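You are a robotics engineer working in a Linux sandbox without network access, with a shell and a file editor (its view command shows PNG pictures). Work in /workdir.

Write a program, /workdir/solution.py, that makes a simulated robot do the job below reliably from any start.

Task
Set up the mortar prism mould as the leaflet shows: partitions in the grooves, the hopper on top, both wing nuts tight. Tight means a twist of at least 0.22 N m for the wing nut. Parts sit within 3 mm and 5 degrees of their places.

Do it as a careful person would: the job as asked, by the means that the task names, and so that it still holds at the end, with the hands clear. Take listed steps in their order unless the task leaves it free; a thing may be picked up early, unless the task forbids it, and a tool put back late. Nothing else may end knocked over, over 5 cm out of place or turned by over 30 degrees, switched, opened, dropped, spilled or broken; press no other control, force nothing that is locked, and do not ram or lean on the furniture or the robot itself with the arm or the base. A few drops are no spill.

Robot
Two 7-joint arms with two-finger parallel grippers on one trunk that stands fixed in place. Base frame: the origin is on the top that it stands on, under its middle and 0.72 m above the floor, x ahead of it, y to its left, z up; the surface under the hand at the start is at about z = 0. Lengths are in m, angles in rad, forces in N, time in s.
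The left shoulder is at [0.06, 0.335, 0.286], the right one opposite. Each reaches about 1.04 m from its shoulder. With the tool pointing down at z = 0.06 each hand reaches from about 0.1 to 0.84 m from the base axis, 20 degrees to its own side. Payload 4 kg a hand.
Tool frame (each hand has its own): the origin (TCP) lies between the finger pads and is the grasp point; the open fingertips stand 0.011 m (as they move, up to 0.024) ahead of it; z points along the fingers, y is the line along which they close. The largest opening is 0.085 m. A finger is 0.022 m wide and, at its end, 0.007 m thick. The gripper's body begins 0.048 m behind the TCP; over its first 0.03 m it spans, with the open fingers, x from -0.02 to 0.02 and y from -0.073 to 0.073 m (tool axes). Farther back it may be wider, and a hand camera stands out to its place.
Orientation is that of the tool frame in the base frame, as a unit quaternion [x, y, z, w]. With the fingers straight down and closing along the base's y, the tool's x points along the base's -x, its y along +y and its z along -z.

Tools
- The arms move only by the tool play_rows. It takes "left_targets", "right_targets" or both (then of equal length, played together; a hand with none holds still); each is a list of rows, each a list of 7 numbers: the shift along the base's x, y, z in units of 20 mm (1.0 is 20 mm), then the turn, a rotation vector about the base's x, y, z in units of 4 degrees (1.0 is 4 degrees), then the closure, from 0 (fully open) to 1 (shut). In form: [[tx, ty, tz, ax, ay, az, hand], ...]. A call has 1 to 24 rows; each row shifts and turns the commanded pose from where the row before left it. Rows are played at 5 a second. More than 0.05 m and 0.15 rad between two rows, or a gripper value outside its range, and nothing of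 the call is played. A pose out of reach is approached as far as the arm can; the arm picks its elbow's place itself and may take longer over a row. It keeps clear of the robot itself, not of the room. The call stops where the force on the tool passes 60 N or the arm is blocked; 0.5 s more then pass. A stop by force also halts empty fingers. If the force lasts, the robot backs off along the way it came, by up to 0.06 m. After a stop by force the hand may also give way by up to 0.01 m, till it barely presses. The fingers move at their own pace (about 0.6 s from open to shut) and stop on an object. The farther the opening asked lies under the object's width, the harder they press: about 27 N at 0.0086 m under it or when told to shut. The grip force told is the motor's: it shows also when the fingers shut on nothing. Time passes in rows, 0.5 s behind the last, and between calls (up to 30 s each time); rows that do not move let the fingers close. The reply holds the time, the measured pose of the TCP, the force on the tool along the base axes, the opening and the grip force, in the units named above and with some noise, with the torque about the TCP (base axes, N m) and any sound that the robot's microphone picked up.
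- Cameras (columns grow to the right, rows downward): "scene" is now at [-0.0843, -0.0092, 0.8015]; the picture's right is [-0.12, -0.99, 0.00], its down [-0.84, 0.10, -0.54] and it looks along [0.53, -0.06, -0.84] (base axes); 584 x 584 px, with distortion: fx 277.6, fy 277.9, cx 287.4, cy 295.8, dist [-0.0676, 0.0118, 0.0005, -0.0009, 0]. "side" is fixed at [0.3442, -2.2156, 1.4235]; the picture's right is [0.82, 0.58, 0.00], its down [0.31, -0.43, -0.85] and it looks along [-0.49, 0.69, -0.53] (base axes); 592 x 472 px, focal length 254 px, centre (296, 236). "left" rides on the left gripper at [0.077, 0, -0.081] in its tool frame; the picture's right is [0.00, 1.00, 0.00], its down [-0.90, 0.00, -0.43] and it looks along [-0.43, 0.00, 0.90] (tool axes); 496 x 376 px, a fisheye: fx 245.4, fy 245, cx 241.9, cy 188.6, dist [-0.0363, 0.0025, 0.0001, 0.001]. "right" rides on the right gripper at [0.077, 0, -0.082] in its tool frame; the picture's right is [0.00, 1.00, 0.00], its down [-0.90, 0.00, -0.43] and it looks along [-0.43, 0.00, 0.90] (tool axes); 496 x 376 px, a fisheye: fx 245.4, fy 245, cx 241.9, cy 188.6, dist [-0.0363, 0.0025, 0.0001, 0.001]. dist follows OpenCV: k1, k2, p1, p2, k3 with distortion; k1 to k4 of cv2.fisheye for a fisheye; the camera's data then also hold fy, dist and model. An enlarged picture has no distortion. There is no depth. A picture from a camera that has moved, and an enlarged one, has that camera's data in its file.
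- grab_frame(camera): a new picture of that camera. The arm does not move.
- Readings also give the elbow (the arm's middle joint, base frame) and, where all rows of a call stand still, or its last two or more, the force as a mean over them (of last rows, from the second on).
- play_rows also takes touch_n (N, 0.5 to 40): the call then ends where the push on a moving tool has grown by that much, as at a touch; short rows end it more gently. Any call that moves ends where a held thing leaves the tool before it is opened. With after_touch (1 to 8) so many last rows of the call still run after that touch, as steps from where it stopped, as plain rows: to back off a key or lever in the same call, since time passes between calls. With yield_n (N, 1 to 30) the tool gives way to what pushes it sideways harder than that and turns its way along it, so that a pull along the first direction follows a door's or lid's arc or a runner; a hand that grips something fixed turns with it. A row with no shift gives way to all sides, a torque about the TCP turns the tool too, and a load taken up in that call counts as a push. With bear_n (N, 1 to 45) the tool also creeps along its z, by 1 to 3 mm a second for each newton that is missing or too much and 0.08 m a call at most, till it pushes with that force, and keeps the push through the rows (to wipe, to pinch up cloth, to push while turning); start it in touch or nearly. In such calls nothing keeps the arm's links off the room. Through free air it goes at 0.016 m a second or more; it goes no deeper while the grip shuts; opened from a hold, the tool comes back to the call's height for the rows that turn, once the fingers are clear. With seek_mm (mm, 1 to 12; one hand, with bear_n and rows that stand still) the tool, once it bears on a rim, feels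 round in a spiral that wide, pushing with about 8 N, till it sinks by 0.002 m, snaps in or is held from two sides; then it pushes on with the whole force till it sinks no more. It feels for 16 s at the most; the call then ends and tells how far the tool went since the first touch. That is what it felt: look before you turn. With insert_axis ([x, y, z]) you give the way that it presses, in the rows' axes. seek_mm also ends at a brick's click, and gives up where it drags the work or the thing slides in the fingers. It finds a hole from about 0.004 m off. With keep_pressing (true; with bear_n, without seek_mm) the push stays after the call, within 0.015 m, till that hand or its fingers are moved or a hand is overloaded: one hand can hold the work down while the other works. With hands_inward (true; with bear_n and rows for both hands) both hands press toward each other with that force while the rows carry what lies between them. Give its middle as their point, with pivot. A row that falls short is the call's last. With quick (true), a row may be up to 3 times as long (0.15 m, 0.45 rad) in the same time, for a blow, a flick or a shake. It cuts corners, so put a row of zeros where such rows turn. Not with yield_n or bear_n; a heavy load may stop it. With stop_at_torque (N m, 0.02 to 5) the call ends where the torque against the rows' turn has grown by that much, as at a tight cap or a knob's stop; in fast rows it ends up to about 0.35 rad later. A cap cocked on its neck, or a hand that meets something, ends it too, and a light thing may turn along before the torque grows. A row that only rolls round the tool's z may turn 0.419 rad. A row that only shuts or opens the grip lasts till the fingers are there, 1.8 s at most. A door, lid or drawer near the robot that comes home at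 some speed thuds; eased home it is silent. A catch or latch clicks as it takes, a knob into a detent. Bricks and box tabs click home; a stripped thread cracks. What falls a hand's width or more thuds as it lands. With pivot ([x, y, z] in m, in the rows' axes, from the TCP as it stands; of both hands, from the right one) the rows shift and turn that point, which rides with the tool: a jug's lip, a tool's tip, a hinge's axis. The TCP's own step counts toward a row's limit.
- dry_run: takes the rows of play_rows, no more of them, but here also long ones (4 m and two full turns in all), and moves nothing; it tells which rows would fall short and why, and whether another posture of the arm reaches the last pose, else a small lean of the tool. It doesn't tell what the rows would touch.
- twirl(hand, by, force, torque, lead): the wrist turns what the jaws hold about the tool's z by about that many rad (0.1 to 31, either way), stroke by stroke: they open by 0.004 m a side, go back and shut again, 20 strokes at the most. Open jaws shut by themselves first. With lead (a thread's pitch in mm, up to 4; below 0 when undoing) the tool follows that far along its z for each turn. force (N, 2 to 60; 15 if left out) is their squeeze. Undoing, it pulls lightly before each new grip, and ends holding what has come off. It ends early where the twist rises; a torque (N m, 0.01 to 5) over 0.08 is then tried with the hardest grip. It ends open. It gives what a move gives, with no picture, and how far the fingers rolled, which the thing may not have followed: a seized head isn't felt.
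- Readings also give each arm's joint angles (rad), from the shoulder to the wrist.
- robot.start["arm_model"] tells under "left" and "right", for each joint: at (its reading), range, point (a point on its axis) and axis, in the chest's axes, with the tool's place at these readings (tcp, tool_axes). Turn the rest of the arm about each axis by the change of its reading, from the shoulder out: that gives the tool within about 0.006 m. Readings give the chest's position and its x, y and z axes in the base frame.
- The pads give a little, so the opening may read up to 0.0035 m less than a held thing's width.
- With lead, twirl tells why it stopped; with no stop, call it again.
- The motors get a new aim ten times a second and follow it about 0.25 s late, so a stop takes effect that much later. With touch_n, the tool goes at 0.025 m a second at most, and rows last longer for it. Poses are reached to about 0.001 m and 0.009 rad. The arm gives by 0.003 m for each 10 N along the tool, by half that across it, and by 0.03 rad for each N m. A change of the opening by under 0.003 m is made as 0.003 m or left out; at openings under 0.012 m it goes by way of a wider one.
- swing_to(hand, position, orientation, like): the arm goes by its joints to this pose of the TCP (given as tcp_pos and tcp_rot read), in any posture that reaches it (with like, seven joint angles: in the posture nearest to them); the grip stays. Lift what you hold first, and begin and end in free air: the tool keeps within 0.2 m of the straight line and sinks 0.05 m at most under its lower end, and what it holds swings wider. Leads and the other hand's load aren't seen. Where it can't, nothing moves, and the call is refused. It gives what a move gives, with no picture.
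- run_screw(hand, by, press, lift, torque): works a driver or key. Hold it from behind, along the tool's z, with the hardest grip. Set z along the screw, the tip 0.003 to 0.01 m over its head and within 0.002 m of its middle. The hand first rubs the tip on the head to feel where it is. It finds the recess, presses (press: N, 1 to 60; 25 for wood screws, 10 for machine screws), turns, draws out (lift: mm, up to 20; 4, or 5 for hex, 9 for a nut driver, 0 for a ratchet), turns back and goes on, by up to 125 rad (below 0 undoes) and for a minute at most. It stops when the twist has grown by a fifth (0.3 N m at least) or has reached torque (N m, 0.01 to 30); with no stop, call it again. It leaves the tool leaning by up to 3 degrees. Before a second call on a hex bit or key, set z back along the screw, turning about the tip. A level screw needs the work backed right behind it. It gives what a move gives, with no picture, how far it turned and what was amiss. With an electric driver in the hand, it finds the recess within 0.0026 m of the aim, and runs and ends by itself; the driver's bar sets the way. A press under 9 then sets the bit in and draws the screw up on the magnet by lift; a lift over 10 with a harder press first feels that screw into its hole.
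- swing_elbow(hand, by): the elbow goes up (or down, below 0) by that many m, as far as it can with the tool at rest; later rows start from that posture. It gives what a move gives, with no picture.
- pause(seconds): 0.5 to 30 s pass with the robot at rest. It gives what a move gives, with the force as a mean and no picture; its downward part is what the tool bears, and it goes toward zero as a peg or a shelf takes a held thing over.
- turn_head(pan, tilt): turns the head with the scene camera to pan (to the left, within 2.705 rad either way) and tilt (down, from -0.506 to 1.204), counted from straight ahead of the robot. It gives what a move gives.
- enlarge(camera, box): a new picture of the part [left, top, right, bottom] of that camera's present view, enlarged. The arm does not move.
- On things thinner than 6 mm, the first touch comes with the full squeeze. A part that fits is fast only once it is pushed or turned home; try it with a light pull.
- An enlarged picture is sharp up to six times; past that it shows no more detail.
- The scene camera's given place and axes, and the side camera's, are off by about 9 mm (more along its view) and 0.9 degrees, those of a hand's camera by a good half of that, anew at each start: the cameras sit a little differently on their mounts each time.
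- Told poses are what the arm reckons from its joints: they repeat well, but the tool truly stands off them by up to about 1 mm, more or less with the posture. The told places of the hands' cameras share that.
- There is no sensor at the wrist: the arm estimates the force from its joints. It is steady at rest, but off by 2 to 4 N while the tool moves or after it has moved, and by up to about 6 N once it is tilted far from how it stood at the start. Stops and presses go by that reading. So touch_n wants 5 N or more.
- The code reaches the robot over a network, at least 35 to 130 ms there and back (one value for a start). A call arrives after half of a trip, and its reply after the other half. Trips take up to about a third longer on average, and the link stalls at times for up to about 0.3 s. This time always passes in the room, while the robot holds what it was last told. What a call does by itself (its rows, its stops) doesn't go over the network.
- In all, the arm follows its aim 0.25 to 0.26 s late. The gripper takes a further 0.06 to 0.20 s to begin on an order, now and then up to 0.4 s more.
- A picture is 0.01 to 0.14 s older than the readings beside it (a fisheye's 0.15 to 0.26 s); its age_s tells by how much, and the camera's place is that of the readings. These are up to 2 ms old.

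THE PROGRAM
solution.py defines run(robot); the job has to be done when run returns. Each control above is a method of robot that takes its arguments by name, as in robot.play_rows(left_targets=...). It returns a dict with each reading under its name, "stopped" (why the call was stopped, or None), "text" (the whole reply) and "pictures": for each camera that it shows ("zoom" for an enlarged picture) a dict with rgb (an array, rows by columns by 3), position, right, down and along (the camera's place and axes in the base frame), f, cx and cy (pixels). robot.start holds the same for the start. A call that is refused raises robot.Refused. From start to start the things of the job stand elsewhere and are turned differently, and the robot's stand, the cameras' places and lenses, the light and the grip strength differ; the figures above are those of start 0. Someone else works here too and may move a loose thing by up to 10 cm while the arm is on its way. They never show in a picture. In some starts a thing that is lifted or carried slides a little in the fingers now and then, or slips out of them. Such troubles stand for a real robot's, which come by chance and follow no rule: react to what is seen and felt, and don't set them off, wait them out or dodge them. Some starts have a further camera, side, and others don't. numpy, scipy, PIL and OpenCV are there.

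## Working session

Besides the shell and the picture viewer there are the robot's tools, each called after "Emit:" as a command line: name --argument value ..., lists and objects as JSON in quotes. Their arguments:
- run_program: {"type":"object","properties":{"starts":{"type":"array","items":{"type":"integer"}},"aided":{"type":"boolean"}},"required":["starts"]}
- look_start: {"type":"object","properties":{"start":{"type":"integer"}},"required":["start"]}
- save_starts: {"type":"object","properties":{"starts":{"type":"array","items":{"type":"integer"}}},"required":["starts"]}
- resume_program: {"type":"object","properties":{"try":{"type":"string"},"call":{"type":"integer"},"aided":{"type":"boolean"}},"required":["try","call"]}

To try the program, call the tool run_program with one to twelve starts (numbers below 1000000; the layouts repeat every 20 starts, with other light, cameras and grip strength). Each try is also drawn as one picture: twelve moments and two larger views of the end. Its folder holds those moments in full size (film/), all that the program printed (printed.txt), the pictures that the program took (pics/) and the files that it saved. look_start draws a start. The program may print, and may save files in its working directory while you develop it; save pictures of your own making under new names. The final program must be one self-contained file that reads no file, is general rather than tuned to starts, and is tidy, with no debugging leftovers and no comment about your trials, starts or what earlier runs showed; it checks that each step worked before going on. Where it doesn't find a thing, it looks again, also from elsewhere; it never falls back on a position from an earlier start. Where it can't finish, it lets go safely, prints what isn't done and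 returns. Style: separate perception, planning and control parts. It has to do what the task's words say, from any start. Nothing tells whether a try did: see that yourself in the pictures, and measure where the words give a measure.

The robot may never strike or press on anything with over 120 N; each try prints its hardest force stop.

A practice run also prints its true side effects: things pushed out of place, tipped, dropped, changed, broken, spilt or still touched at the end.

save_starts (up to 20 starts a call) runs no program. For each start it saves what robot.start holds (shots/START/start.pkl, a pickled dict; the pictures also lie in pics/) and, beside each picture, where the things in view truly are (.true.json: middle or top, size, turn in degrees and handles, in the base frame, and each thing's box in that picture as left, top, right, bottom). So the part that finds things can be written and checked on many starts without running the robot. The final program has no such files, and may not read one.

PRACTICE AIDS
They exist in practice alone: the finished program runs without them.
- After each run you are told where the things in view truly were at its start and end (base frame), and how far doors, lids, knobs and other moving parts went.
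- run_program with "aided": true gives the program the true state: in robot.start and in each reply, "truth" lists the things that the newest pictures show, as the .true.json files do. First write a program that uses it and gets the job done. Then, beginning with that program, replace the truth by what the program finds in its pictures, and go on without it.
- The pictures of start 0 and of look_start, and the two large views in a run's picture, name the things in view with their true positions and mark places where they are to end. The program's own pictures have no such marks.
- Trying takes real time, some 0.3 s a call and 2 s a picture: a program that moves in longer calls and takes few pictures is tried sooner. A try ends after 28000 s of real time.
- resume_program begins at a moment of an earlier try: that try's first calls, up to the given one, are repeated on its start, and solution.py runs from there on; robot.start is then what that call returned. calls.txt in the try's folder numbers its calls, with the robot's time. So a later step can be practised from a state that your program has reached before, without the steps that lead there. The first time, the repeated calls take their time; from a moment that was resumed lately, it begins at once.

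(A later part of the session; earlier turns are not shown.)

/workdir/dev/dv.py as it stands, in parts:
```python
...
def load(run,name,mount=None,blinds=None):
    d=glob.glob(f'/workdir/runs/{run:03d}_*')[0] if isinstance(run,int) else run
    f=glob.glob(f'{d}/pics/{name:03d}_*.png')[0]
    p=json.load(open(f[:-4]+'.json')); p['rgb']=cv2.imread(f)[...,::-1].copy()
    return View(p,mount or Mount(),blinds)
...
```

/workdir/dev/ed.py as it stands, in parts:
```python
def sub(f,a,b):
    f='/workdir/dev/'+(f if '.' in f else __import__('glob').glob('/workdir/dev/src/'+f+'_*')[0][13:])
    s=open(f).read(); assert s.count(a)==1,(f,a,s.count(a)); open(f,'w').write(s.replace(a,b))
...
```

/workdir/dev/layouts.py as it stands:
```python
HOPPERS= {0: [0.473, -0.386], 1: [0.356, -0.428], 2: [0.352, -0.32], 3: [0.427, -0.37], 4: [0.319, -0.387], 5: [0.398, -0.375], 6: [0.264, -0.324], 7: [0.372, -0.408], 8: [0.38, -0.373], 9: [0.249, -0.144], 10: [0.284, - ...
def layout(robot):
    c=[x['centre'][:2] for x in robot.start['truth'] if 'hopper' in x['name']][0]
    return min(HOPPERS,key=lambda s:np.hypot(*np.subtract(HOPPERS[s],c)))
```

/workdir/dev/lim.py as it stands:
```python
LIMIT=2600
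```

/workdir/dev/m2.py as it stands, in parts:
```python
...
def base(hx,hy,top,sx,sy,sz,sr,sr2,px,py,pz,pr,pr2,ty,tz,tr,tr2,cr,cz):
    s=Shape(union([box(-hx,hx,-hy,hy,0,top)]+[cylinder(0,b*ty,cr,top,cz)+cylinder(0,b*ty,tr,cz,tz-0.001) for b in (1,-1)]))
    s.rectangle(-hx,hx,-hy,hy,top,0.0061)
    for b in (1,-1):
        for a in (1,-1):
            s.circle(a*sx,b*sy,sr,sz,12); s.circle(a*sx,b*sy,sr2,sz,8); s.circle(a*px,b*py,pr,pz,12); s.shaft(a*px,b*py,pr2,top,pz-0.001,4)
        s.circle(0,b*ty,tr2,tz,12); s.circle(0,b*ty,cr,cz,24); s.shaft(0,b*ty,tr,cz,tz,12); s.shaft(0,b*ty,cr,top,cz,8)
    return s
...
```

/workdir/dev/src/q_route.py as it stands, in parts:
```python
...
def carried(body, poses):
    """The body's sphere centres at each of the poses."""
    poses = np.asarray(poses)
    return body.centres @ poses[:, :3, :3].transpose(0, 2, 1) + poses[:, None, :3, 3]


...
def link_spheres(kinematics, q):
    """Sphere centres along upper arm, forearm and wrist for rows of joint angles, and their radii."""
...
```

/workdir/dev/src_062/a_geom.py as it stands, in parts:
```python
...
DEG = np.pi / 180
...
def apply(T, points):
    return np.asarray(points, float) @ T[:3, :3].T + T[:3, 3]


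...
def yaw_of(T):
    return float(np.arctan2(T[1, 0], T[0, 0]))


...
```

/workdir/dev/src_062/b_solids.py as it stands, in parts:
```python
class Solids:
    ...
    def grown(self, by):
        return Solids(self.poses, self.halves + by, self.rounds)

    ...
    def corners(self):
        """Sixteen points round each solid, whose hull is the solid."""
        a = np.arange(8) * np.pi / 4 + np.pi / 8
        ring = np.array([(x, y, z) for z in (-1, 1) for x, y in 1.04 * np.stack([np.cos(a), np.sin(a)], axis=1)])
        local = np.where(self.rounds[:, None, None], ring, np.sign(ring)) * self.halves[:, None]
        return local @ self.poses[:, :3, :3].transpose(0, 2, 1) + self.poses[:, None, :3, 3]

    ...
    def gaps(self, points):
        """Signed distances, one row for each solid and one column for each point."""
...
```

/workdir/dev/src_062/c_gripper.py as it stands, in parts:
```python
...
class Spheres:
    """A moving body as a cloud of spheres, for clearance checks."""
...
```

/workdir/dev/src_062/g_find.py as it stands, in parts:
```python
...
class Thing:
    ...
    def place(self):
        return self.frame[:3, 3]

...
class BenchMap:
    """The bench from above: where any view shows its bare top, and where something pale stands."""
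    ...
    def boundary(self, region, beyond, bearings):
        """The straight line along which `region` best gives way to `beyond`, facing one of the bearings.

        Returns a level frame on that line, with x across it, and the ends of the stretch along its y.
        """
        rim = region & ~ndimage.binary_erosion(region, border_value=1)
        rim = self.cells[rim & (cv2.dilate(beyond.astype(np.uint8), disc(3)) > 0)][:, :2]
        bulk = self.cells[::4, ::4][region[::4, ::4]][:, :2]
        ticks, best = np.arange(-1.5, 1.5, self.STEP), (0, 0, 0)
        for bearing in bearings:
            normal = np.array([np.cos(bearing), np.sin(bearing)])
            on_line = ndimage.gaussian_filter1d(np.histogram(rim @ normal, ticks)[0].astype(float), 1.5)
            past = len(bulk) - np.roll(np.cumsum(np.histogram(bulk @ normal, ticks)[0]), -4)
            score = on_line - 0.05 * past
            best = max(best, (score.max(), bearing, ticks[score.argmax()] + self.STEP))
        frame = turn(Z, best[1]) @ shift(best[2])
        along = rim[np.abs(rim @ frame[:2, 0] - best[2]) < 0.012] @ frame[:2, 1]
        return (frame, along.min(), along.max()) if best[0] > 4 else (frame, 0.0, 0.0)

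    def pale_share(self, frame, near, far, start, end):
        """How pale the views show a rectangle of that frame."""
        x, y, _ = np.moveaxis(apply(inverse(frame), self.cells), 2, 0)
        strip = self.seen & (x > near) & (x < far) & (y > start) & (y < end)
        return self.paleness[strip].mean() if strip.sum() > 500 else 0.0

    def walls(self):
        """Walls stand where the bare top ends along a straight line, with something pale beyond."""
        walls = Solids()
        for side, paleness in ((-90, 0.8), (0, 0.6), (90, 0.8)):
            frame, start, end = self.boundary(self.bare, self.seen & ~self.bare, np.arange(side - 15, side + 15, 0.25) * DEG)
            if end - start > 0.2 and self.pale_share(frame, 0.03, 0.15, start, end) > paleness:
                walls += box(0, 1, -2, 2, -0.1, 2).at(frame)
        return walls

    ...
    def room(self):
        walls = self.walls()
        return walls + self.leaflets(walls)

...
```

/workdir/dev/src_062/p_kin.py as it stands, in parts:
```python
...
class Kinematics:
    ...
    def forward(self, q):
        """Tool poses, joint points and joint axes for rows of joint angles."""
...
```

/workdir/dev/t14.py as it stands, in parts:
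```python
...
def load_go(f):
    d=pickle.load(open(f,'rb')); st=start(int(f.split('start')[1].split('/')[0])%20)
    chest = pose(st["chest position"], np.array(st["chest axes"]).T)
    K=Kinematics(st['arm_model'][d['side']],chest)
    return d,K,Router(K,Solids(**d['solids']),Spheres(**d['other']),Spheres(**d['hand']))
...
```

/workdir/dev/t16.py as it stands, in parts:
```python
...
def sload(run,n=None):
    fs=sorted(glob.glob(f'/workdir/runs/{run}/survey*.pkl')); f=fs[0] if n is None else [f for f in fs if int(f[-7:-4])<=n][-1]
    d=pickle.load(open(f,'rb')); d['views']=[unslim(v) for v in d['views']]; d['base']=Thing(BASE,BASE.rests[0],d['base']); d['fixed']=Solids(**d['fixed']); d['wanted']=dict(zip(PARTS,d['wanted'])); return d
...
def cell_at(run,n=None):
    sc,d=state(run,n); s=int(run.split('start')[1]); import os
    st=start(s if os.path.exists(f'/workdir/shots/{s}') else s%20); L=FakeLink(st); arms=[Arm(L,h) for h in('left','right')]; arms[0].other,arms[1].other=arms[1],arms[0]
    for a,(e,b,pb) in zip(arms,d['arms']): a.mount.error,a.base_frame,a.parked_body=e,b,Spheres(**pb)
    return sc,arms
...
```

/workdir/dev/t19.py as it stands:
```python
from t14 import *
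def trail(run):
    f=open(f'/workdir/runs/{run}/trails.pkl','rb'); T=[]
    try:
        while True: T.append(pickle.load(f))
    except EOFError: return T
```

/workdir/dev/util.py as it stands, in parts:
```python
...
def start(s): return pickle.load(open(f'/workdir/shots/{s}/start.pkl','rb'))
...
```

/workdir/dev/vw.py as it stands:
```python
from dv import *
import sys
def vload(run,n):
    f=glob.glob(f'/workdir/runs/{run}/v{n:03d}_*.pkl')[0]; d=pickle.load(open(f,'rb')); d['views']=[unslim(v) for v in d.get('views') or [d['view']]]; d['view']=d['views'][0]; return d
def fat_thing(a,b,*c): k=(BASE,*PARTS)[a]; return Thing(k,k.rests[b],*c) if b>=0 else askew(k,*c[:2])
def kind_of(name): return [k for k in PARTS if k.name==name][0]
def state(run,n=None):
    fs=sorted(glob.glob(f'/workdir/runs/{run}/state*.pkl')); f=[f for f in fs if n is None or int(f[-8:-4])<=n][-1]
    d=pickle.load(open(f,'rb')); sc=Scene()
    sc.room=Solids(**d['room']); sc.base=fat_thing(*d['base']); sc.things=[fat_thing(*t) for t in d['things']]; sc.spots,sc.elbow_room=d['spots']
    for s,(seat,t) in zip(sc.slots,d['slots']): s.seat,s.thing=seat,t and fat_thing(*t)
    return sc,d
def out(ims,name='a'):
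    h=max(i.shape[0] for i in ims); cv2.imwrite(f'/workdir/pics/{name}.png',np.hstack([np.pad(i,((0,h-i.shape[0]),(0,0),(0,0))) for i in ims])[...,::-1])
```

```bash
cd /workdir/dev; export OMP_NUM_THREADS=1; python3 - <<'E'
from t19 import *
from t16 import *
d,K,R=load_go('/workdir/runs/064_start281/go0537.pkl')
print(d['q'],d['pose'].round(3))
c,r,tools=link_spheres(K,d['q'][None])
S=R.solids
g=S.gaps(c[0])-r
for i in range(len(r)): j=g[:,i].argmin(); print(i,c[0,i].round(3),r[i],round(g[j,i],3),j)
sc,arms=cell_at('064_start281',535)
print('room')
for P,h in zip(sc.room.poses,sc.room.halves): print(P[:3,3].round(3),h.round(3),round(yaw_of(P)/DEG,1))
for C in sc.room.corners()[1:]: print(C.round(3).tolist())
_,pts,_=K.forward(d['q'][None]); print(pts.round(3))
H=Spheres(**d['hand']); hc=carried(H,[d['pose']])[0]; g=S.gaps(hc)-H.radii; print('hand',g.min(),np.unravel_index(g.argmin(),g.shape))
import json
st=start(1); print([k for k in st])
for cam in('scene','right','left'):
    try:
        for t in json.load(open(f'/workdir/shots/201/pics/000_{cam}.true.json')):
            if 'leaf' in t['name'] or 'sheet' in t['name'] or 'wall' in t['name']: print(t)
    except Exception as e: print(e)
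E
cat src/c_gripper.py
```

```text
[-0.665  1.365 -0.878  1.127  0.211  1.686  0.716] [[ 0.708  0.39  -0.59   0.466]
 [ 0.707 -0.379  0.597 -0.333]
 [ 0.009 -0.839 -0.544  0.064]
 [ 0.     0.     0.     1.   ]]
0 [ 0.153 -0.411  0.313] 0.052 0.261 0
1 [ 0.191 -0.441  0.324] 0.052 0.272 0
2 [ 0.228 -0.47   0.334] 0.052 0.282 0
3 [ 0.266 -0.5    0.345] 0.052 0.293 0
4 [ 0.303 -0.53   0.355] 0.052 0.27 3
5 [ 0.341 -0.56   0.366] 0.06 0.221 3
6 [ 0.379 -0.59   0.377] 0.072 0.171 3
7 [ 0.433 -0.575  0.348] 0.058 0.13 3
8 [ 0.469 -0.566  0.328] 0.05 0.105 3
9 [ 0.504 -0.556  0.309] 0.05 0.077 3
10 [ 0.54  -0.547  0.289] 0.05 0.058 3
11 [ 0.576 -0.537  0.27 ] 0.05 0.053 3
12 [ 0.612 -0.528  0.251] 0.05 0.06 2
13 [ 0.648 -0.518  0.231] 0.058 0.062 3
14 [ 0.619 -0.488  0.204] 0.048 0.102 2
15 [ 0.597 -0.466  0.185] 0.048 0.118 6
16 [ 0.576 -0.445  0.165] 0.048 0.117 0
17 [ 0.555 -0.423  0.145] 0.048 0.097 0
room
[-0.004  0.95   0.95 ] [0.505 2.005 1.055] 90.3
[ 0.574 -0.774  0.133] [0.02  0.136 0.155] 180.0
[ 0.654 -0.774  0.14 ] [0.055 0.136 0.145] 180.0
[ 0.574 -0.036  0.133] [0.02  0.226 0.155] 180.0
[ 0.654 -0.036  0.14 ] [0.055 0.226 0.145] 180.0
[ 0.778 -0.53   0.133] [0.02  0.073 0.155] -179.0
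[ 0.858 -0.528  0.14 ] [0.055 0.073 0.145] -179.0
[[0.497, -0.91, -0.003], [0.497, -0.91, -0.003], [0.535, -0.91, -0.018], [0.535, -0.91, -0.018], [0.535, -0.638, -0.018], [0.535, -0.638, -0.018], [0.497, -0.638, -0.003], [0.497, -0.638, -0.003], [0.614, -0.91, 0.285], [0.614, -0.91, 0.285], [0.651, -0.91, 0.27], [0.651, -0.91, 0.27], [0.651, -0.638, 0.27], [0.651, -0.638, 0.27], [0.614, -0.638, 0.285], [0.614, -0.638, 0.285]]
[[0.599, -0.91, -0.005], [0.599, -0.91, -0.005], [0.709, -0.91, -0.005], [0.709, -0.91, -0.005], [0.709, -0.638, -0.005], [0.709, -0.638, -0.005], [0.599, -0.638, -0.005], [0.599, -0.638, -0.005], [0.599, -0.91, 0.285], [0.599, -0.91, 0.285], [0.709, -0.91, 0.285], [0.709, -0.91, 0.285], [0.709, -0.638, 0.285], [0.709, -0.638, 0.285], [0.599, -0.638, 0.285], [0.599, -0.638, 0.285]]
[[0.497, -0.262, -0.003], [0.497, -0.262, -0.003], [0.535, -0.262, -0.018], [0.535, -0.262, -0.018], [0.535, 0.19, -0.018], [0.535, 0.19, -0.018], [0.497, 0.19, -0.003], [0.497, 0.19, -0.003], [0.614, -0.262, 0.285], [0.614, -0.262, 0.285], [0.651, -0.262, 0.27], [0.651, -0.262, 0.27], [0.651, 0.19, 0.27], [0.651, 0.19, 0.27], [0.614, 0.19, 0.285], [0.614, 0.19, 0.285]]
[[0.599, -0.262, -0.005], [0.599, -0.262, -0.005], [0.709, -0.262, -0.005], [0.709, -0.262, -0.005], [0.709, 0.19, -0.005], [0.709, 0.19, -0.005], [0.599, 0.19, -0.005], [0.599, 0.19, -0.005], [0.599, -0.262, 0.285], [0.599, -0.262, 0.285], [0.709, -0.262, 0.285], [0.709, -0.262, 0.285], [0.709, 0.19, 0.285], [0.709, 0.19, 0.285], [0.599, 0.19, 0.285], [0.599, 0.19, 0.285]]
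[[0.703, -0.604, -0.003], [0.703, -0.604, -0.003], [0.74, -0.603, -0.018], [0.74, -0.603, -0.018], [0.738, -0.457, -0.018], [0.738, -0.457, -0.018], [0.701, -0.458, -0.003], [0.701, -0.458, -0.003], [0.819, -0.602, 0.285], [0.819, -0.602, 0.285], [0.856, -0.601, 0.27], [0.856, -0.601, 0.27], [0.854, -0.455, 0.27], [0.854, -0.455, 0.27], [0.817, -0.456, 0.285], [0.817, -0.456, 0.285]]
[[0.805, -0.602, -0.005], [0.805, -0.602, -0.005], [0.915, -0.6, -0.005], [0.915, -0.6, -0.005], [0.912, -0.454, -0.005], [0.912, -0.454, -0.005], [0.802, -0.456, -0.005], [0.802, -0.456, -0.005], [0.805, -0.602, 0.285], [0.805, -0.602, 0.285], [0.915, -0.6, 0.285], [0.915, -0.6, 0.285], [0.912, -0.454, 0.285], [0.912, -0.454, 0.285], [0.802, -0.456, 0.285], [0.802, -0.456, 0.285]]
[[[ 0.06  -0.33   0.157]
  [ 0.057 -0.334  0.286]
  [ 0.215 -0.466  0.329]
  [ 0.379 -0.59   0.377]
  [ 0.558 -0.541  0.282]
  [ 0.648 -0.518  0.231]
  [ 0.55  -0.418  0.141]]]
hand 0.030628679422660676 (np.int64(0), np.int64(25))
['stopped', 'text', 'time_s', 'left_tcp_pos', 'left_tcp_rot', 'left_ft_force', 'left_moment', 'left_opening', 'left_grasp_force', 'left_joint angles', 'left_elbow', 'right_tcp_pos', 'right_tcp_rot', 'right_ft_force', 'right_moment', 'right_opening', 'right_grasp_force', 'right_joint angles', 'right_elbow', 'chest position', 'chest axes', 'head pan, tilt', 'pictures', 'arm_model']
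string indices must be integers, not 'str'
string indices must be integers, not 'str'
string indices must be integers, not 'str'


# ======================================================================
# The gripper, in its tool frame
# ======================================================================

FULL_OPENING = 0.085
PAD_LENGTH, PAD_HALF_WIDTH, PAD_THICKNESS = 0.0375, 0.011, 0.0075


def finger_joints(opening):
    """(y, z) of the joints of one finger's linkage: inner, pad, outer, elbow and drive."""
    inner, drive = np.array([0.0132, -0.0775]), np.array([0.0306, -0.0835])
    lean = np.arcsin((opening / 2 + PAD_THICKNESS - inner[0]) / 0.0575)
    pad = inner + 0.0575 * np.array([np.sin(lean), np.cos(lean)])
    swing = 0.570 - lean
    elbow = drive + 0.0318 * np.array([np.cos(swing), np.sin(swing)])
    return inner, pad, pad + (0.018, -0.0065), elbow, drive


def tip_ahead(opening):
    """How far the fingertips stand ahead of the TCP."""
    return finger_joints(opening)[1][1] + 0.0445


def gripper_solids(opening):
    """The fingers and the palm, as they hide things from the hand's camera."""
    inner, pad, outer, elbow, drive = finger_joints(opening)
    tip, near = tip_ahead(opening), opening / 2

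    def link(a, b, half_width):
        length = np.linalg.norm(b - a) / 2 + 0.007
        slope = turn(X, np.arctan2(b[1] - a[1], b[0] - a[0]))
        return box(-half_width, half_width, -length, length, -0.007, 0.007).at(shift(0, *(a + b) / 2) @ slope)

    finger = union([box(-PAD_HALF_WIDTH, PAD_HALF_WIDTH, near, near + PAD_THICKNESS, tip - PAD_LENGTH, tip),
                    box(-0.011, 0.011, near, near + 0.014, pad[1], tip - 0.015),
                    link(inner, pad, 0.0195), link(pad, outer, 0.0135),
                    link(outer, elbow, 0.0135), link(elbow, drive, 0.0135)])
    return finger + finger.at(turn(Z, np.pi)) + box(-0.0375, 0.0375, -0.043, 0.043, -0.14, -0.066)


class Spheres:
    """A moving body as a cloud of spheres, for clearance checks."""

    def __init__(self, centres=(), radii=()):
        self.centres = np.array(centres, float).reshape(-1, 3)
        self.radii = np.zeros(len(self.centres)) + radii

    def __add__(self, other):
        return Spheres(np.vstack([self.centres, other.centres]), np.concatenate([self.radii, other.radii]))

    def at(self, T):
        return Spheres(apply(T, self.centres), self.radii)


def lattice(xs, ys, zs):
    return np.array(list(itertools.product(xs, ys, zs)))


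@functools.lru_cache(maxsize=256)
def gripper_spheres(opening):
    """The whole hand: fingers, palm and camera."""
    inner, pad, outer, elbow, drive = finger_joints(opening)
    tip, near, r = tip_ahead(opening), opening / 2, PAD_THICKNESS / 2

    def link(a, b, half_width, n):
        xs = np.linspace(0.007 - half_width, half_width - 0.007, 2 + (half_width > 0.015))
        return Spheres([(x, y, z) for y, z in np.linspace(a, b, n) for x in xs], 0.0072)

    finger = (Spheres(lattice(np.linspace(-0.0075, 0.0075, 4), [near + r], tip - np.linspace(r, 0.034, 6)), r)
              + Spheres(lattice([-0.011, 0, 0.011], [near, near + PAD_THICKNESS], [tip]), 0.0)
              + link((near + 0.007, tip - 0.022), pad, 0.012, 3) + link(inner, pad, 0.0195, 5)
              + link(outer, elbow, 0.0135, 5) + link(elbow, drive, 0.0135, 3))
    palm = (Spheres(lattice([-0.02, 0.02], [-0.025, 0, 0.025], [-0.083]), 0.02)
            + Spheres(lattice([0], [0], [-0.105, -0.13]), 0.043))
    camera = (Spheres(lattice([0.055, 0.08], [-0.015, 0.015], [-0.095]), 0.02)
              + Spheres(lattice([0.058], [-0.026, 0, 0.026], [-0.153]), 0.026)
              + Spheres(lattice([-0.04], [0], [-0.115]), 0.022))
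    return finger + finger.at(turn(Z, np.pi)) + palm + camera


def covering_spheres(solids, step=0.02):
    """Spheres that roughly cover the solids."""
    cover = Spheres()
    for T, half in zip(solids.poses, solids.halves):
        counts = np.ceil(2 * half / step).astype(int)
        ticks = [(np.arange(n) + 0.5) * 2 * h / n - h for h, n in zip(half, counts)]
        cover += Spheres(apply(T, lattice(*ticks)), np.linalg.norm(half / counts))
    return cover
```

```bash
cd /workdir/dev; export OMP_NUM_THREADS=1; python3 - <<'E'
from t16 import *
import os
seen={}
for r in sorted(glob.glob('/workdir/runs/06[124]_start*')):
    run=os.path.basename(r)
    try: sc,d=state(run,100)
    except Exception as e: print(run,e); continue
    s=int(run.split('start')[1])%20
    out=[]
    for P,h in zip(sc.room.poses,sc.room.halves):
        if h[2]>1: 
            p=apply(P,np.array([-h[0],0,0])); out.append('WALL%.0f@%.3f'%(yaw_of(P)/DEG,p[:2]@P[:2,0]))
        elif h[0]<0.03: out.append('leaf x%.2f y%.2f..%.2f'%(P[0,3]-0.077,P[1,3]-h[1],P[1,3]+h[1]))
    print('%2d'%s,run,'base %.3f %.3f'%tuple(sc.base.place[:2]),' | '.join(out))
E
```

```text
 0 061_start120 base 0.333 -0.093 WALL0@0.745 | WALL90@0.445 | leaf x0.54 y-0.26..0.19 | leaf x0.55 y-0.91..-0.64
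 1 061_start121 base 0.283 -0.091 WALL0@0.694 | WALL90@0.442 | leaf x0.49 y-0.26..0.19 | leaf x0.50 y-0.91..-0.64
 3 061_start123 base 0.282 -0.092 WALL0@0.694 | WALL90@0.445 | leaf x0.50 y-0.91..-0.64 | leaf x0.50 y-0.26..0.18
 4 061_start124 base 0.333 -0.091 WALL0@0.742 | WALL90@0.442 | leaf x0.55 y-0.91..-0.64 | leaf x0.55 y-0.26..0.18
 7 061_start127 base 0.333 -0.093 WALL0@0.739 | WALL90@0.439 | leaf x0.55 y-0.80..-0.64 | leaf x0.55 y-0.28..0.17
 9 061_start129 base 0.334 0.108 WALL0@0.745 | WALL90@0.646 | leaf x0.53 y-0.06..0.40 | leaf x0.55 y-0.90..-0.44
10 061_start130 base 0.333 -0.092 WALL1@0.736 | WALL89@0.448 | leaf x0.55 y-0.81..-0.64 | leaf x0.55 y-0.24..0.21
11 061_start131 base 0.332 0.106 WALL-0@0.742 | WALL90@0.643 | leaf x0.54 y-0.14..0.32 | leaf x0.55 y-0.80..-0.44
13 061_start133 base 0.333 -0.091 WALL0@0.745 | WALL90@0.445 | leaf x0.54 y-0.23..0.21 | leaf x0.55 y-0.91..-0.64
14 061_start134 base 0.335 0.009 WALL-0@0.745 | WALL90@0.547 | leaf x0.54 y-0.17..0.28 | leaf x0.55 y-0.88..-0.54
16 061_start136 base 0.333 -0.091 WALL0@0.742 | WALL90@0.448 | leaf x0.55 y-0.80..-0.64 | leaf x0.54 y-0.26..0.19
18 061_start138 base 0.333 0.106 WALL0@0.745 | WALL90@0.643 | leaf x0.55 y-0.06..0.39 | leaf x0.55 y-0.89..-0.44
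 0 062_start140 base 0.332 -0.093 WALL0@0.745 | WALL90@0.445 | leaf x0.54 y-0.26..0.19 | leaf x0.55 y-0.82..-0.63
 1 062_start141 base 0.283 -0.093 WALL0@0.694 | WALL90@0.439 | leaf x0.50 y-0.91..-0.64 | leaf x0.50 y-0.27..0.19
 3 062_start143 base 0.284 -0.091 WALL0@0.694 | WALL90@0.448 | leaf x0.49 y-0.91..-0.64 | leaf x0.50 y-0.26..0.18
 4 062_start144 base 0.332 -0.091 WALL0@0.742 | WALL90@0.448 | leaf x0.55 y-0.26..0.18 | leaf x0.55 y-0.91..-0.64
 6 062_start146 base 0.283 -0.044 WALL-0@0.694 | WALL90@0.493 | leaf x0.49 y-0.91..-0.59 | leaf x0.50 y-0.20..0.24
 7 062_start147 base 0.332 -0.091 WALL89@0.448 | leaf x0.55 y-0.91..-0.64 | leaf x0.55 y-0.28..0.17 | leaf x0.75 y0.20..0.34
 9 062_start149 base 0.332 0.108 WALL-0@0.739 | WALL90@0.646 | leaf x0.53 y-0.06..0.39 | leaf x0.55 y-0.90..-0.44
10 062_start150 base 0.334 -0.091 WALL0@0.742 | WALL90@0.445 | leaf x0.55 y-0.91..-0.64 | leaf x0.55 y-0.23..0.21
11 062_start151 base 0.332 0.107 WALL0@0.742 | WALL90@0.643 | leaf x0.54 y-0.13..0.32 | leaf x0.55 y-0.79..-0.44
14 062_start154 base 0.333 0.008 WALL0@0.745 | WALL90@0.544 | leaf x0.54 y-0.17..0.28 | leaf x0.55 y-0.86..-0.54
16 062_start156 base 0.334 -0.092 WALL-0@0.742 | WALL90@0.445 | leaf x0.54 y-0.81..-0.65 | leaf x0.55 y-0.26..0.18
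18 062_start158 base 0.334 0.108 WALL-0@0.742 | WALL90@0.646 | leaf x0.55 y-0.75..-0.44 | leaf x0.55 y-0.06..0.39
 0 064_start280 base 0.333 -0.093 WALL2@0.730 | WALL90@0.442 | leaf x0.54 y-0.26..0.19 | leaf x0.55 y-0.81..-0.64
 1 064_start281 base 0.283 -0.091 WALL90@0.445 | leaf x0.50 y-0.91..-0.64 | leaf x0.50 y-0.26..0.19 | leaf x0.70 y-0.60..-0.46
 2 064_start282 base 0.333 -0.090 WALL0@0.745 | WALL90@0.448 | leaf x0.54 y-0.32..0.12 | leaf x0.55 y-0.86..-0.64
 4 064_start284 base 0.333 -0.091 WALL2@0.724 | WALL90@0.445 | leaf x0.55 y-0.26..0.18 | leaf x0.55 y-0.82..-0.64
 5 064_start285 base 0.333 -0.091 WALL0@0.742 | WALL90@0.442 | leaf x0.55 y-0.91..-0.64 | leaf x0.55 y-0.26..0.18
 8 064_start288 base 0.331 -0.092 WALL0@0.742 | WALL89@0.445 | leaf x0.55 y-0.26..0.18 | leaf x0.55 y-0.82..-0.65
 9 064_start289 base 0.332 0.109 WALL0@0.745 | WALL90@0.646 | leaf x0.53 y-0.06..0.39 | leaf x0.55 y-0.90..-0.44
11 064_start291 base 0.333 0.107 WALL0@0.742 | WALL90@0.646 | leaf x0.54 y-0.14..0.31 | leaf x0.55 y-0.74..-0.44
12 064_start292 base 0.334 0.010 WALL0@0.745 | WALL90@0.547 | leaf x0.54 y-0.86..-0.54 | leaf x0.55 y-0.17..0.28
13 064_start293 base 0.334 -0.093 WALL-0@0.742 | WALL89@0.448 | leaf x0.54 y-0.23..0.21 | leaf x0.55 y-0.91..-0.64
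15 064_start295 base 0.334 -0.092 WALL0@0.745 | WALL90@0.442 | leaf x0.55 y-0.91..-0.64 | leaf x0.55 y-0.25..0.20
18 064_start298 base 0.334 0.108 WALL0@0.742 | WALL90@0.640 | leaf x0.55 y-0.90..-0.44 | leaf x0.55 y-0.06..0.39
```

```bash
cd /workdir/dev; export OMP_NUM_THREADS=1; python3 - <<'E'
from t16 import *
ims=[]
for run in ('064_start281','062_start147','064_start284','064_start285'):
    d=sload(run); B=BenchMap(d['views'])
    frame,s,e=B.boundary(B.bare,B.seen&~B.bare,np.arange(-15,15,.25)*DEG)
    print(run,frame[:3,3].round(3),round(yaw_of(frame)/DEG,2),round(s,2),round(e,2),round(B.pale_share(frame,.03,.15,s,e),2))
    im=np.zeros(B.bare.shape+(3,),np.uint8); im[B.seen]=(60,60,60); im[B.bare]=(150,110,60); im[B.pale]=(B.paleness[B.pale][:,None]*np.array([200,200,255])).astype(np.uint8)
    ims.append(im[::-1,::-1])
cv2.imwrite('/workdir/pics/a.png',np.vstack([np.hstack(ims[:2]),np.hstack(ims[2:])])[...,::-1])
E
```

```text
064_start281 [0.504 0.    0.   ] 0.0 -0.9 0.45 0.37
062_start147 [ 0.555 -0.002  0.   ] -0.25 -0.9 0.45 0.37
064_start284 [0.728 0.029 0.   ] 2.25 -0.66 0.41 0.97
064_start285 [0.747 0.    0.   ] 0.0 -0.64 0.39 0.95
```

View /workdir/pics/a.png

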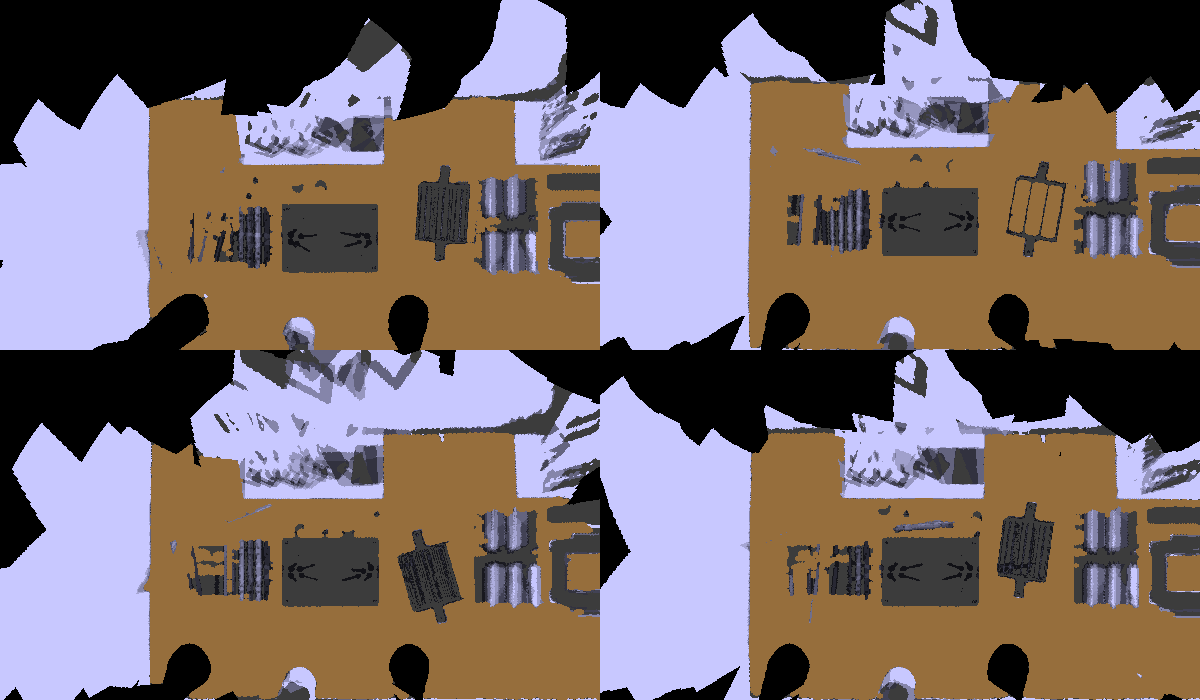

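```bash
cd /workdir/dev; export OMP_NUM_THREADS=1; cat ed.py; cat vw.py | head -40; python3 - <<'E'
from ed import *
sub('g','score = on_line - 0.05 * past','score = on_line - 0.2 * past')
sub('g','if end - start > 0.2 and self.pale_share(frame, 0.03, 0.15','if end - start > 0.1 and self.pale_share(frame, 0.03, 0.15')
E
./build.sh hooks.py layouts.py inject.py lim.py; cat > t20.py <<'E'
from t16 import *
import os
def show(room):
    out=[]
    for P,h in zip(room.poses,room.halves):
        if h[2]>1: 
            p=apply(P,np.array([-h[0],0,0])); out.append('WALL%.0f@%.3f'%(yaw_of(P)/DEG,p[:2]@P[:2,0]))
        elif h[0]<0.03: out.append('leaf x%.2f y%.2f..%.2f'%(P[0,3]-0.077,P[1,3]-h[1],P[1,3]+h[1]))
    return ' | '.join(out)
if __name__=='__main__':
  for r in sorted(glob.glob('/workdir/runs/'+sys.argv[1])):
    run=os.path.basename(r)
    try: d=sload(run)
    except Exception as e: print(run,e); continue
    print(run,'%.3f'%d['base'].place[0],show(BenchMap(d['views']).room().grown(0.005)))
E
(time python3 t20.py '06[12]_start*') > /tmp/o1 2>&1 & python3 t20.py '064_start*' ; python3 t20.py '05[5-9]_start*'; wait; cat /tmp/o1
```

```text
def sub(f,a,b):
    f='/workdir/dev/'+(f if '.' in f else __import__('glob').glob('/workdir/dev/src/'+f+'_*')[0][13:])
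    s=open(f).read(); assert s.count(a)==1,(f,a,s.count(a)); open(f,'w').write(s.replace(a,b))
def cut(f,a,b,new):
    f='/workdir/dev/'+(f if '.' in f else __import__('glob').glob('/workdir/dev/src/'+f+'_*')[0][13:])
    s=open(f).read(); i=s.index(a); j=s.index(b,i) if b else len(s); open(f,'w').write(s[:i]+new+s[j:])
from dv import *
import sys
def vload(run,n):
    f=glob.glob(f'/workdir/runs/{run}/v{n:03d}_*.pkl')[0]; d=pickle.load(open(f,'rb')); d['views']=[unslim(v) for v in d.get('views') or [d['view']]]; d['view']=d['views'][0]; return d
def fat_thing(a,b,*c): k=(BASE,*PARTS)[a]; return Thing(k,k.rests[b],*c) if b>=0 else askew(k,*c[:2])
def kind_of(name): return [k for k in PARTS if k.name==name][0]
def state(run,n=None):
    fs=sorted(glob.glob(f'/workdir/runs/{run}/state*.pkl')); f=[f for f in fs if n is None or int(f[-8:-4])<=n][-1]
    d=pickle.load(open(f,'rb')); sc=Scene()
    sc.room=Solids(**d['room']); sc.base=fat_thing(*d['base']); sc.things=[fat_thing(*t) for t in d['things']]; sc.spots,sc.elbow_room=d['spots']
    for s,(seat,t) in zip(sc.slots,d['slots']): s.seat,s.thing=seat,t and fat_thing(*t)
    return sc,d
def out(ims,name='a'):
    h=max(i.shape[0] for i in ims); cv2.imwrite(f'/workdir/pics/{name}.png',np.hstack([np.pad(i,((0,h-i.shape[0]),(0,0),(0,0))) for i in ims])[...,::-1])
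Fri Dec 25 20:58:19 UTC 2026
064_start280 0.333 WALL2@0.730 | WALL90@0.442 | leaf x0.54 y-0.26..0.19 | leaf x0.55 y-0.81..-0.64
064_start281 0.283 WALL0@0.694 | WALL90@0.445 | leaf x0.50 y-0.91..-0.64 | leaf x0.50 y-0.26..0.19
064_start282 0.333 WALL0@0.745 | WALL90@0.448 | leaf x0.54 y-0.32..0.12 | leaf x0.55 y-0.86..-0.64
064_start284 0.333 WALL2@0.724 | WALL90@0.445 | leaf x0.55 y-0.26..0.18 | leaf x0.55 y-0.82..-0.64
064_start285 0.333 WALL0@0.742 | WALL90@0.442 | leaf x0.55 y-0.91..-0.64 | leaf x0.55 y-0.26..0.18
064_start288 0.331 WALL0@0.742 | WALL89@0.445 | leaf x0.55 y-0.26..0.18 | leaf x0.55 y-0.82..-0.65
064_start289 0.332 WALL0@0.745 | WALL90@0.646 | leaf x0.53 y-0.06..0.39 | leaf x0.55 y-0.90..-0.44
064_start291 0.333 WALL0@0.742 | WALL90@0.646 | leaf x0.54 y-0.14..0.31 | leaf x0.55 y-0.74..-0.44
064_start292 0.334 WALL0@0.745 | WALL90@0.547 | leaf x0.54 y-0.86..-0.54 | leaf x0.55 y-0.17..0.28
064_start293 0.334 WALL-0@0.742 | WALL89@0.448 | leaf x0.54 y-0.23..0.21 | leaf x0.55 y-0.91..-0.64
064_start295 0.334 WALL0@0.745 | WALL90@0.442 | leaf x0.55 y-0.91..-0.64 | leaf x0.55 y-0.25..0.20
064_start298 0.334 WALL0@0.742 | WALL90@0.640 | leaf x0.55 y-0.90..-0.44 | leaf x0.55 y-0.06..0.39
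055_start101 0.284 WALL0@0.694 | WALL90@0.442 | leaf x0.50 y-0.91..-0.64 | leaf x0.50 y-0.26..0.19
055_start102 0.332 WALL-0@0.745 | WALL89@0.445 | leaf x0.55 y-0.82..-0.65 | leaf x0.54 y-0.33..0.12
055_start103 0.284 WALL0@0.694 | WALL90@0.442 | leaf x0.50 y-0.91..-0.64 | leaf x0.50 y-0.26..0.18
055_start104 0.331 WALL0@0.742 | WALL90@0.442 | leaf x0.55 y-0.26..0.18 | leaf x0.55 y-0.82..-0.64
055_start106 0.283 WALL0@0.694 | WALL89@0.496 | leaf x0.50 y-0.88..-0.59 | leaf x0.50 y-0.20..0.24
055_start108 0.331 WALL0@0.742 | WALL89@0.448 | leaf x0.55 y-0.81..-0.64 | leaf x0.55 y-0.26..0.18
055_start109 0.334 WALL0@0.745 | WALL89@0.646 | leaf x0.53 y-0.06..0.39 | leaf x0.55 y-0.89..-0.44
055_start112 0.334 WALL0@0.745 | WALL90@0.544 | leaf x0.54 y-0.85..-0.54 | leaf x0.55 y-0.16..0.29
055_start113 0.333 WALL0@0.742 | WALL90@0.445 | leaf x0.54 y-0.23..0.22 | leaf x0.55 y-0.82..-0.64
055_start114 0.333 WALL0@0.745 | WALL90@0.541 | leaf x0.54 y-0.17..0.28 | leaf x0.54 y-0.90..-0.54
055_start116 0.333 WALL0@0.742 | WALL90@0.445 | leaf x0.55 y-0.81..-0.64 | leaf x0.55 y-0.26..0.18
055_start119 0.334 WALL-0@0.739 | WALL90@0.643 | leaf x0.55 y-0.90..-0.44 | leaf x0.55 y-0.11..0.35
061_start120 0.333 WALL0@0.745 | WALL90@0.445 | leaf x0.54 y-0.26..0.19 | leaf x0.55 y-0.91..-0.64
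061_start121 0.283 WALL0@0.694 | WALL90@0.442 | leaf x0.49 y-0.26..0.19 | leaf x0.50 y-0.91..-0.64
061_start123 0.282 WALL0@0.694 | WALL90@0.445 | leaf x0.50 y-0.91..-0.64 | leaf x0.50 y-0.26..0.18
061_start124 0.333 WALL0@0.742 | WALL90@0.442 | leaf x0.55 y-0.91..-0.64 | leaf x0.55 y-0.26..0.18
061_start127 0.333 WALL0@0.739 | WALL90@0.439 | leaf x0.55 y-0.80..-0.64 | leaf x0.55 y-0.28..0.17
061_start129 0.334 WALL0@0.745 | WALL90@0.646 | leaf x0.53 y-0.06..0.40 | leaf x0.55 y-0.90..-0.44
061_start130 0.333 WALL1@0.736 | WALL89@0.448 | leaf x0.55 y-0.81..-0.64 | leaf x0.55 y-0.24..0.21
061_start131 0.332 WALL-0@0.742 | WALL90@0.643 | leaf x0.54 y-0.14..0.32 | leaf x0.55 y-0.80..-0.44
061_start133 0.333 WALL0@0.745 | WALL90@0.445 | leaf x0.54 y-0.23..0.21 | leaf x0.55 y-0.91..-0.64
061_start134 0.335 WALL-0@0.745 | WALL90@0.547 | leaf x0.54 y-0.17..0.28 | leaf x0.55 y-0.88..-0.54
061_start136 0.333 WALL0@0.742 | WALL90@0.448 | leaf x0.55 y-0.80..-0.64 | leaf x0.54 y-0.26..0.19
061_start138 0.333 WALL0@0.745 | WALL90@0.643 | leaf x0.55 y-0.06..0.39 | leaf x0.55 y-0.89..-0.44
062_start140 0.332 WALL0@0.745 | WALL90@0.445 | leaf x0.54 y-0.26..0.19 | leaf x0.55 y-0.82..-0.63
062_start141 0.283 WALL0@0.694 | WALL90@0.439 | leaf x0.50 y-0.91..-0.64 | leaf x0.50 y-0.27..0.19
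062_start143 0.284 WALL0@0.694 | WALL90@0.448 | leaf x0.49 y-0.91..-0.64 | leaf x0.50 y-0.26..0.18
062_start144 0.332 WALL0@0.742 | WALL90@0.448 | leaf x0.55 y-0.26..0.18 | leaf x0.55 y-0.91..-0.64
062_start146 0.283 WALL-0@0.694 | WALL90@0.493 | leaf x0.49 y-0.91..-0.59 | leaf x0.50 y-0.20..0.24
062_start147 0.332 WALL-1@0.742 | WALL89@0.448 | leaf x0.55 y-0.91..-0.64 | leaf x0.55 y-0.28..0.17
062_start149 0.332 WALL-0@0.739 | WALL90@0.646 | leaf x0.53 y-0.06..0.39 | leaf x0.55 y-0.90..-0.44
062_start150 0.334 WALL0@0.742 | WALL90@0.445 | leaf x0.55 y-0.91..-0.64 | leaf x0.55 y-0.23..0.21
062_start151 0.332 WALL0@0.742 | WALL90@0.643 | leaf x0.54 y-0.13..0.32 | leaf x0.55 y-0.79..-0.44
062_start154 0.333 WALL0@0.745 | WALL90@0.544 | leaf x0.54 y-0.17..0.28 | leaf x0.55 y-0.86..-0.54
062_start156 0.334 WALL-0@0.742 | WALL90@0.445 | leaf x0.54 y-0.81..-0.65 | leaf x0.55 y-0.26..0.18
062_start158 0.334 WALL-0@0.742 | WALL90@0.646 | leaf x0.55 y-0.75..-0.44 | leaf x0.55 y-0.06..0.39

real	0m14.887s
user	0m13.974s
sys	0m0.220s
```

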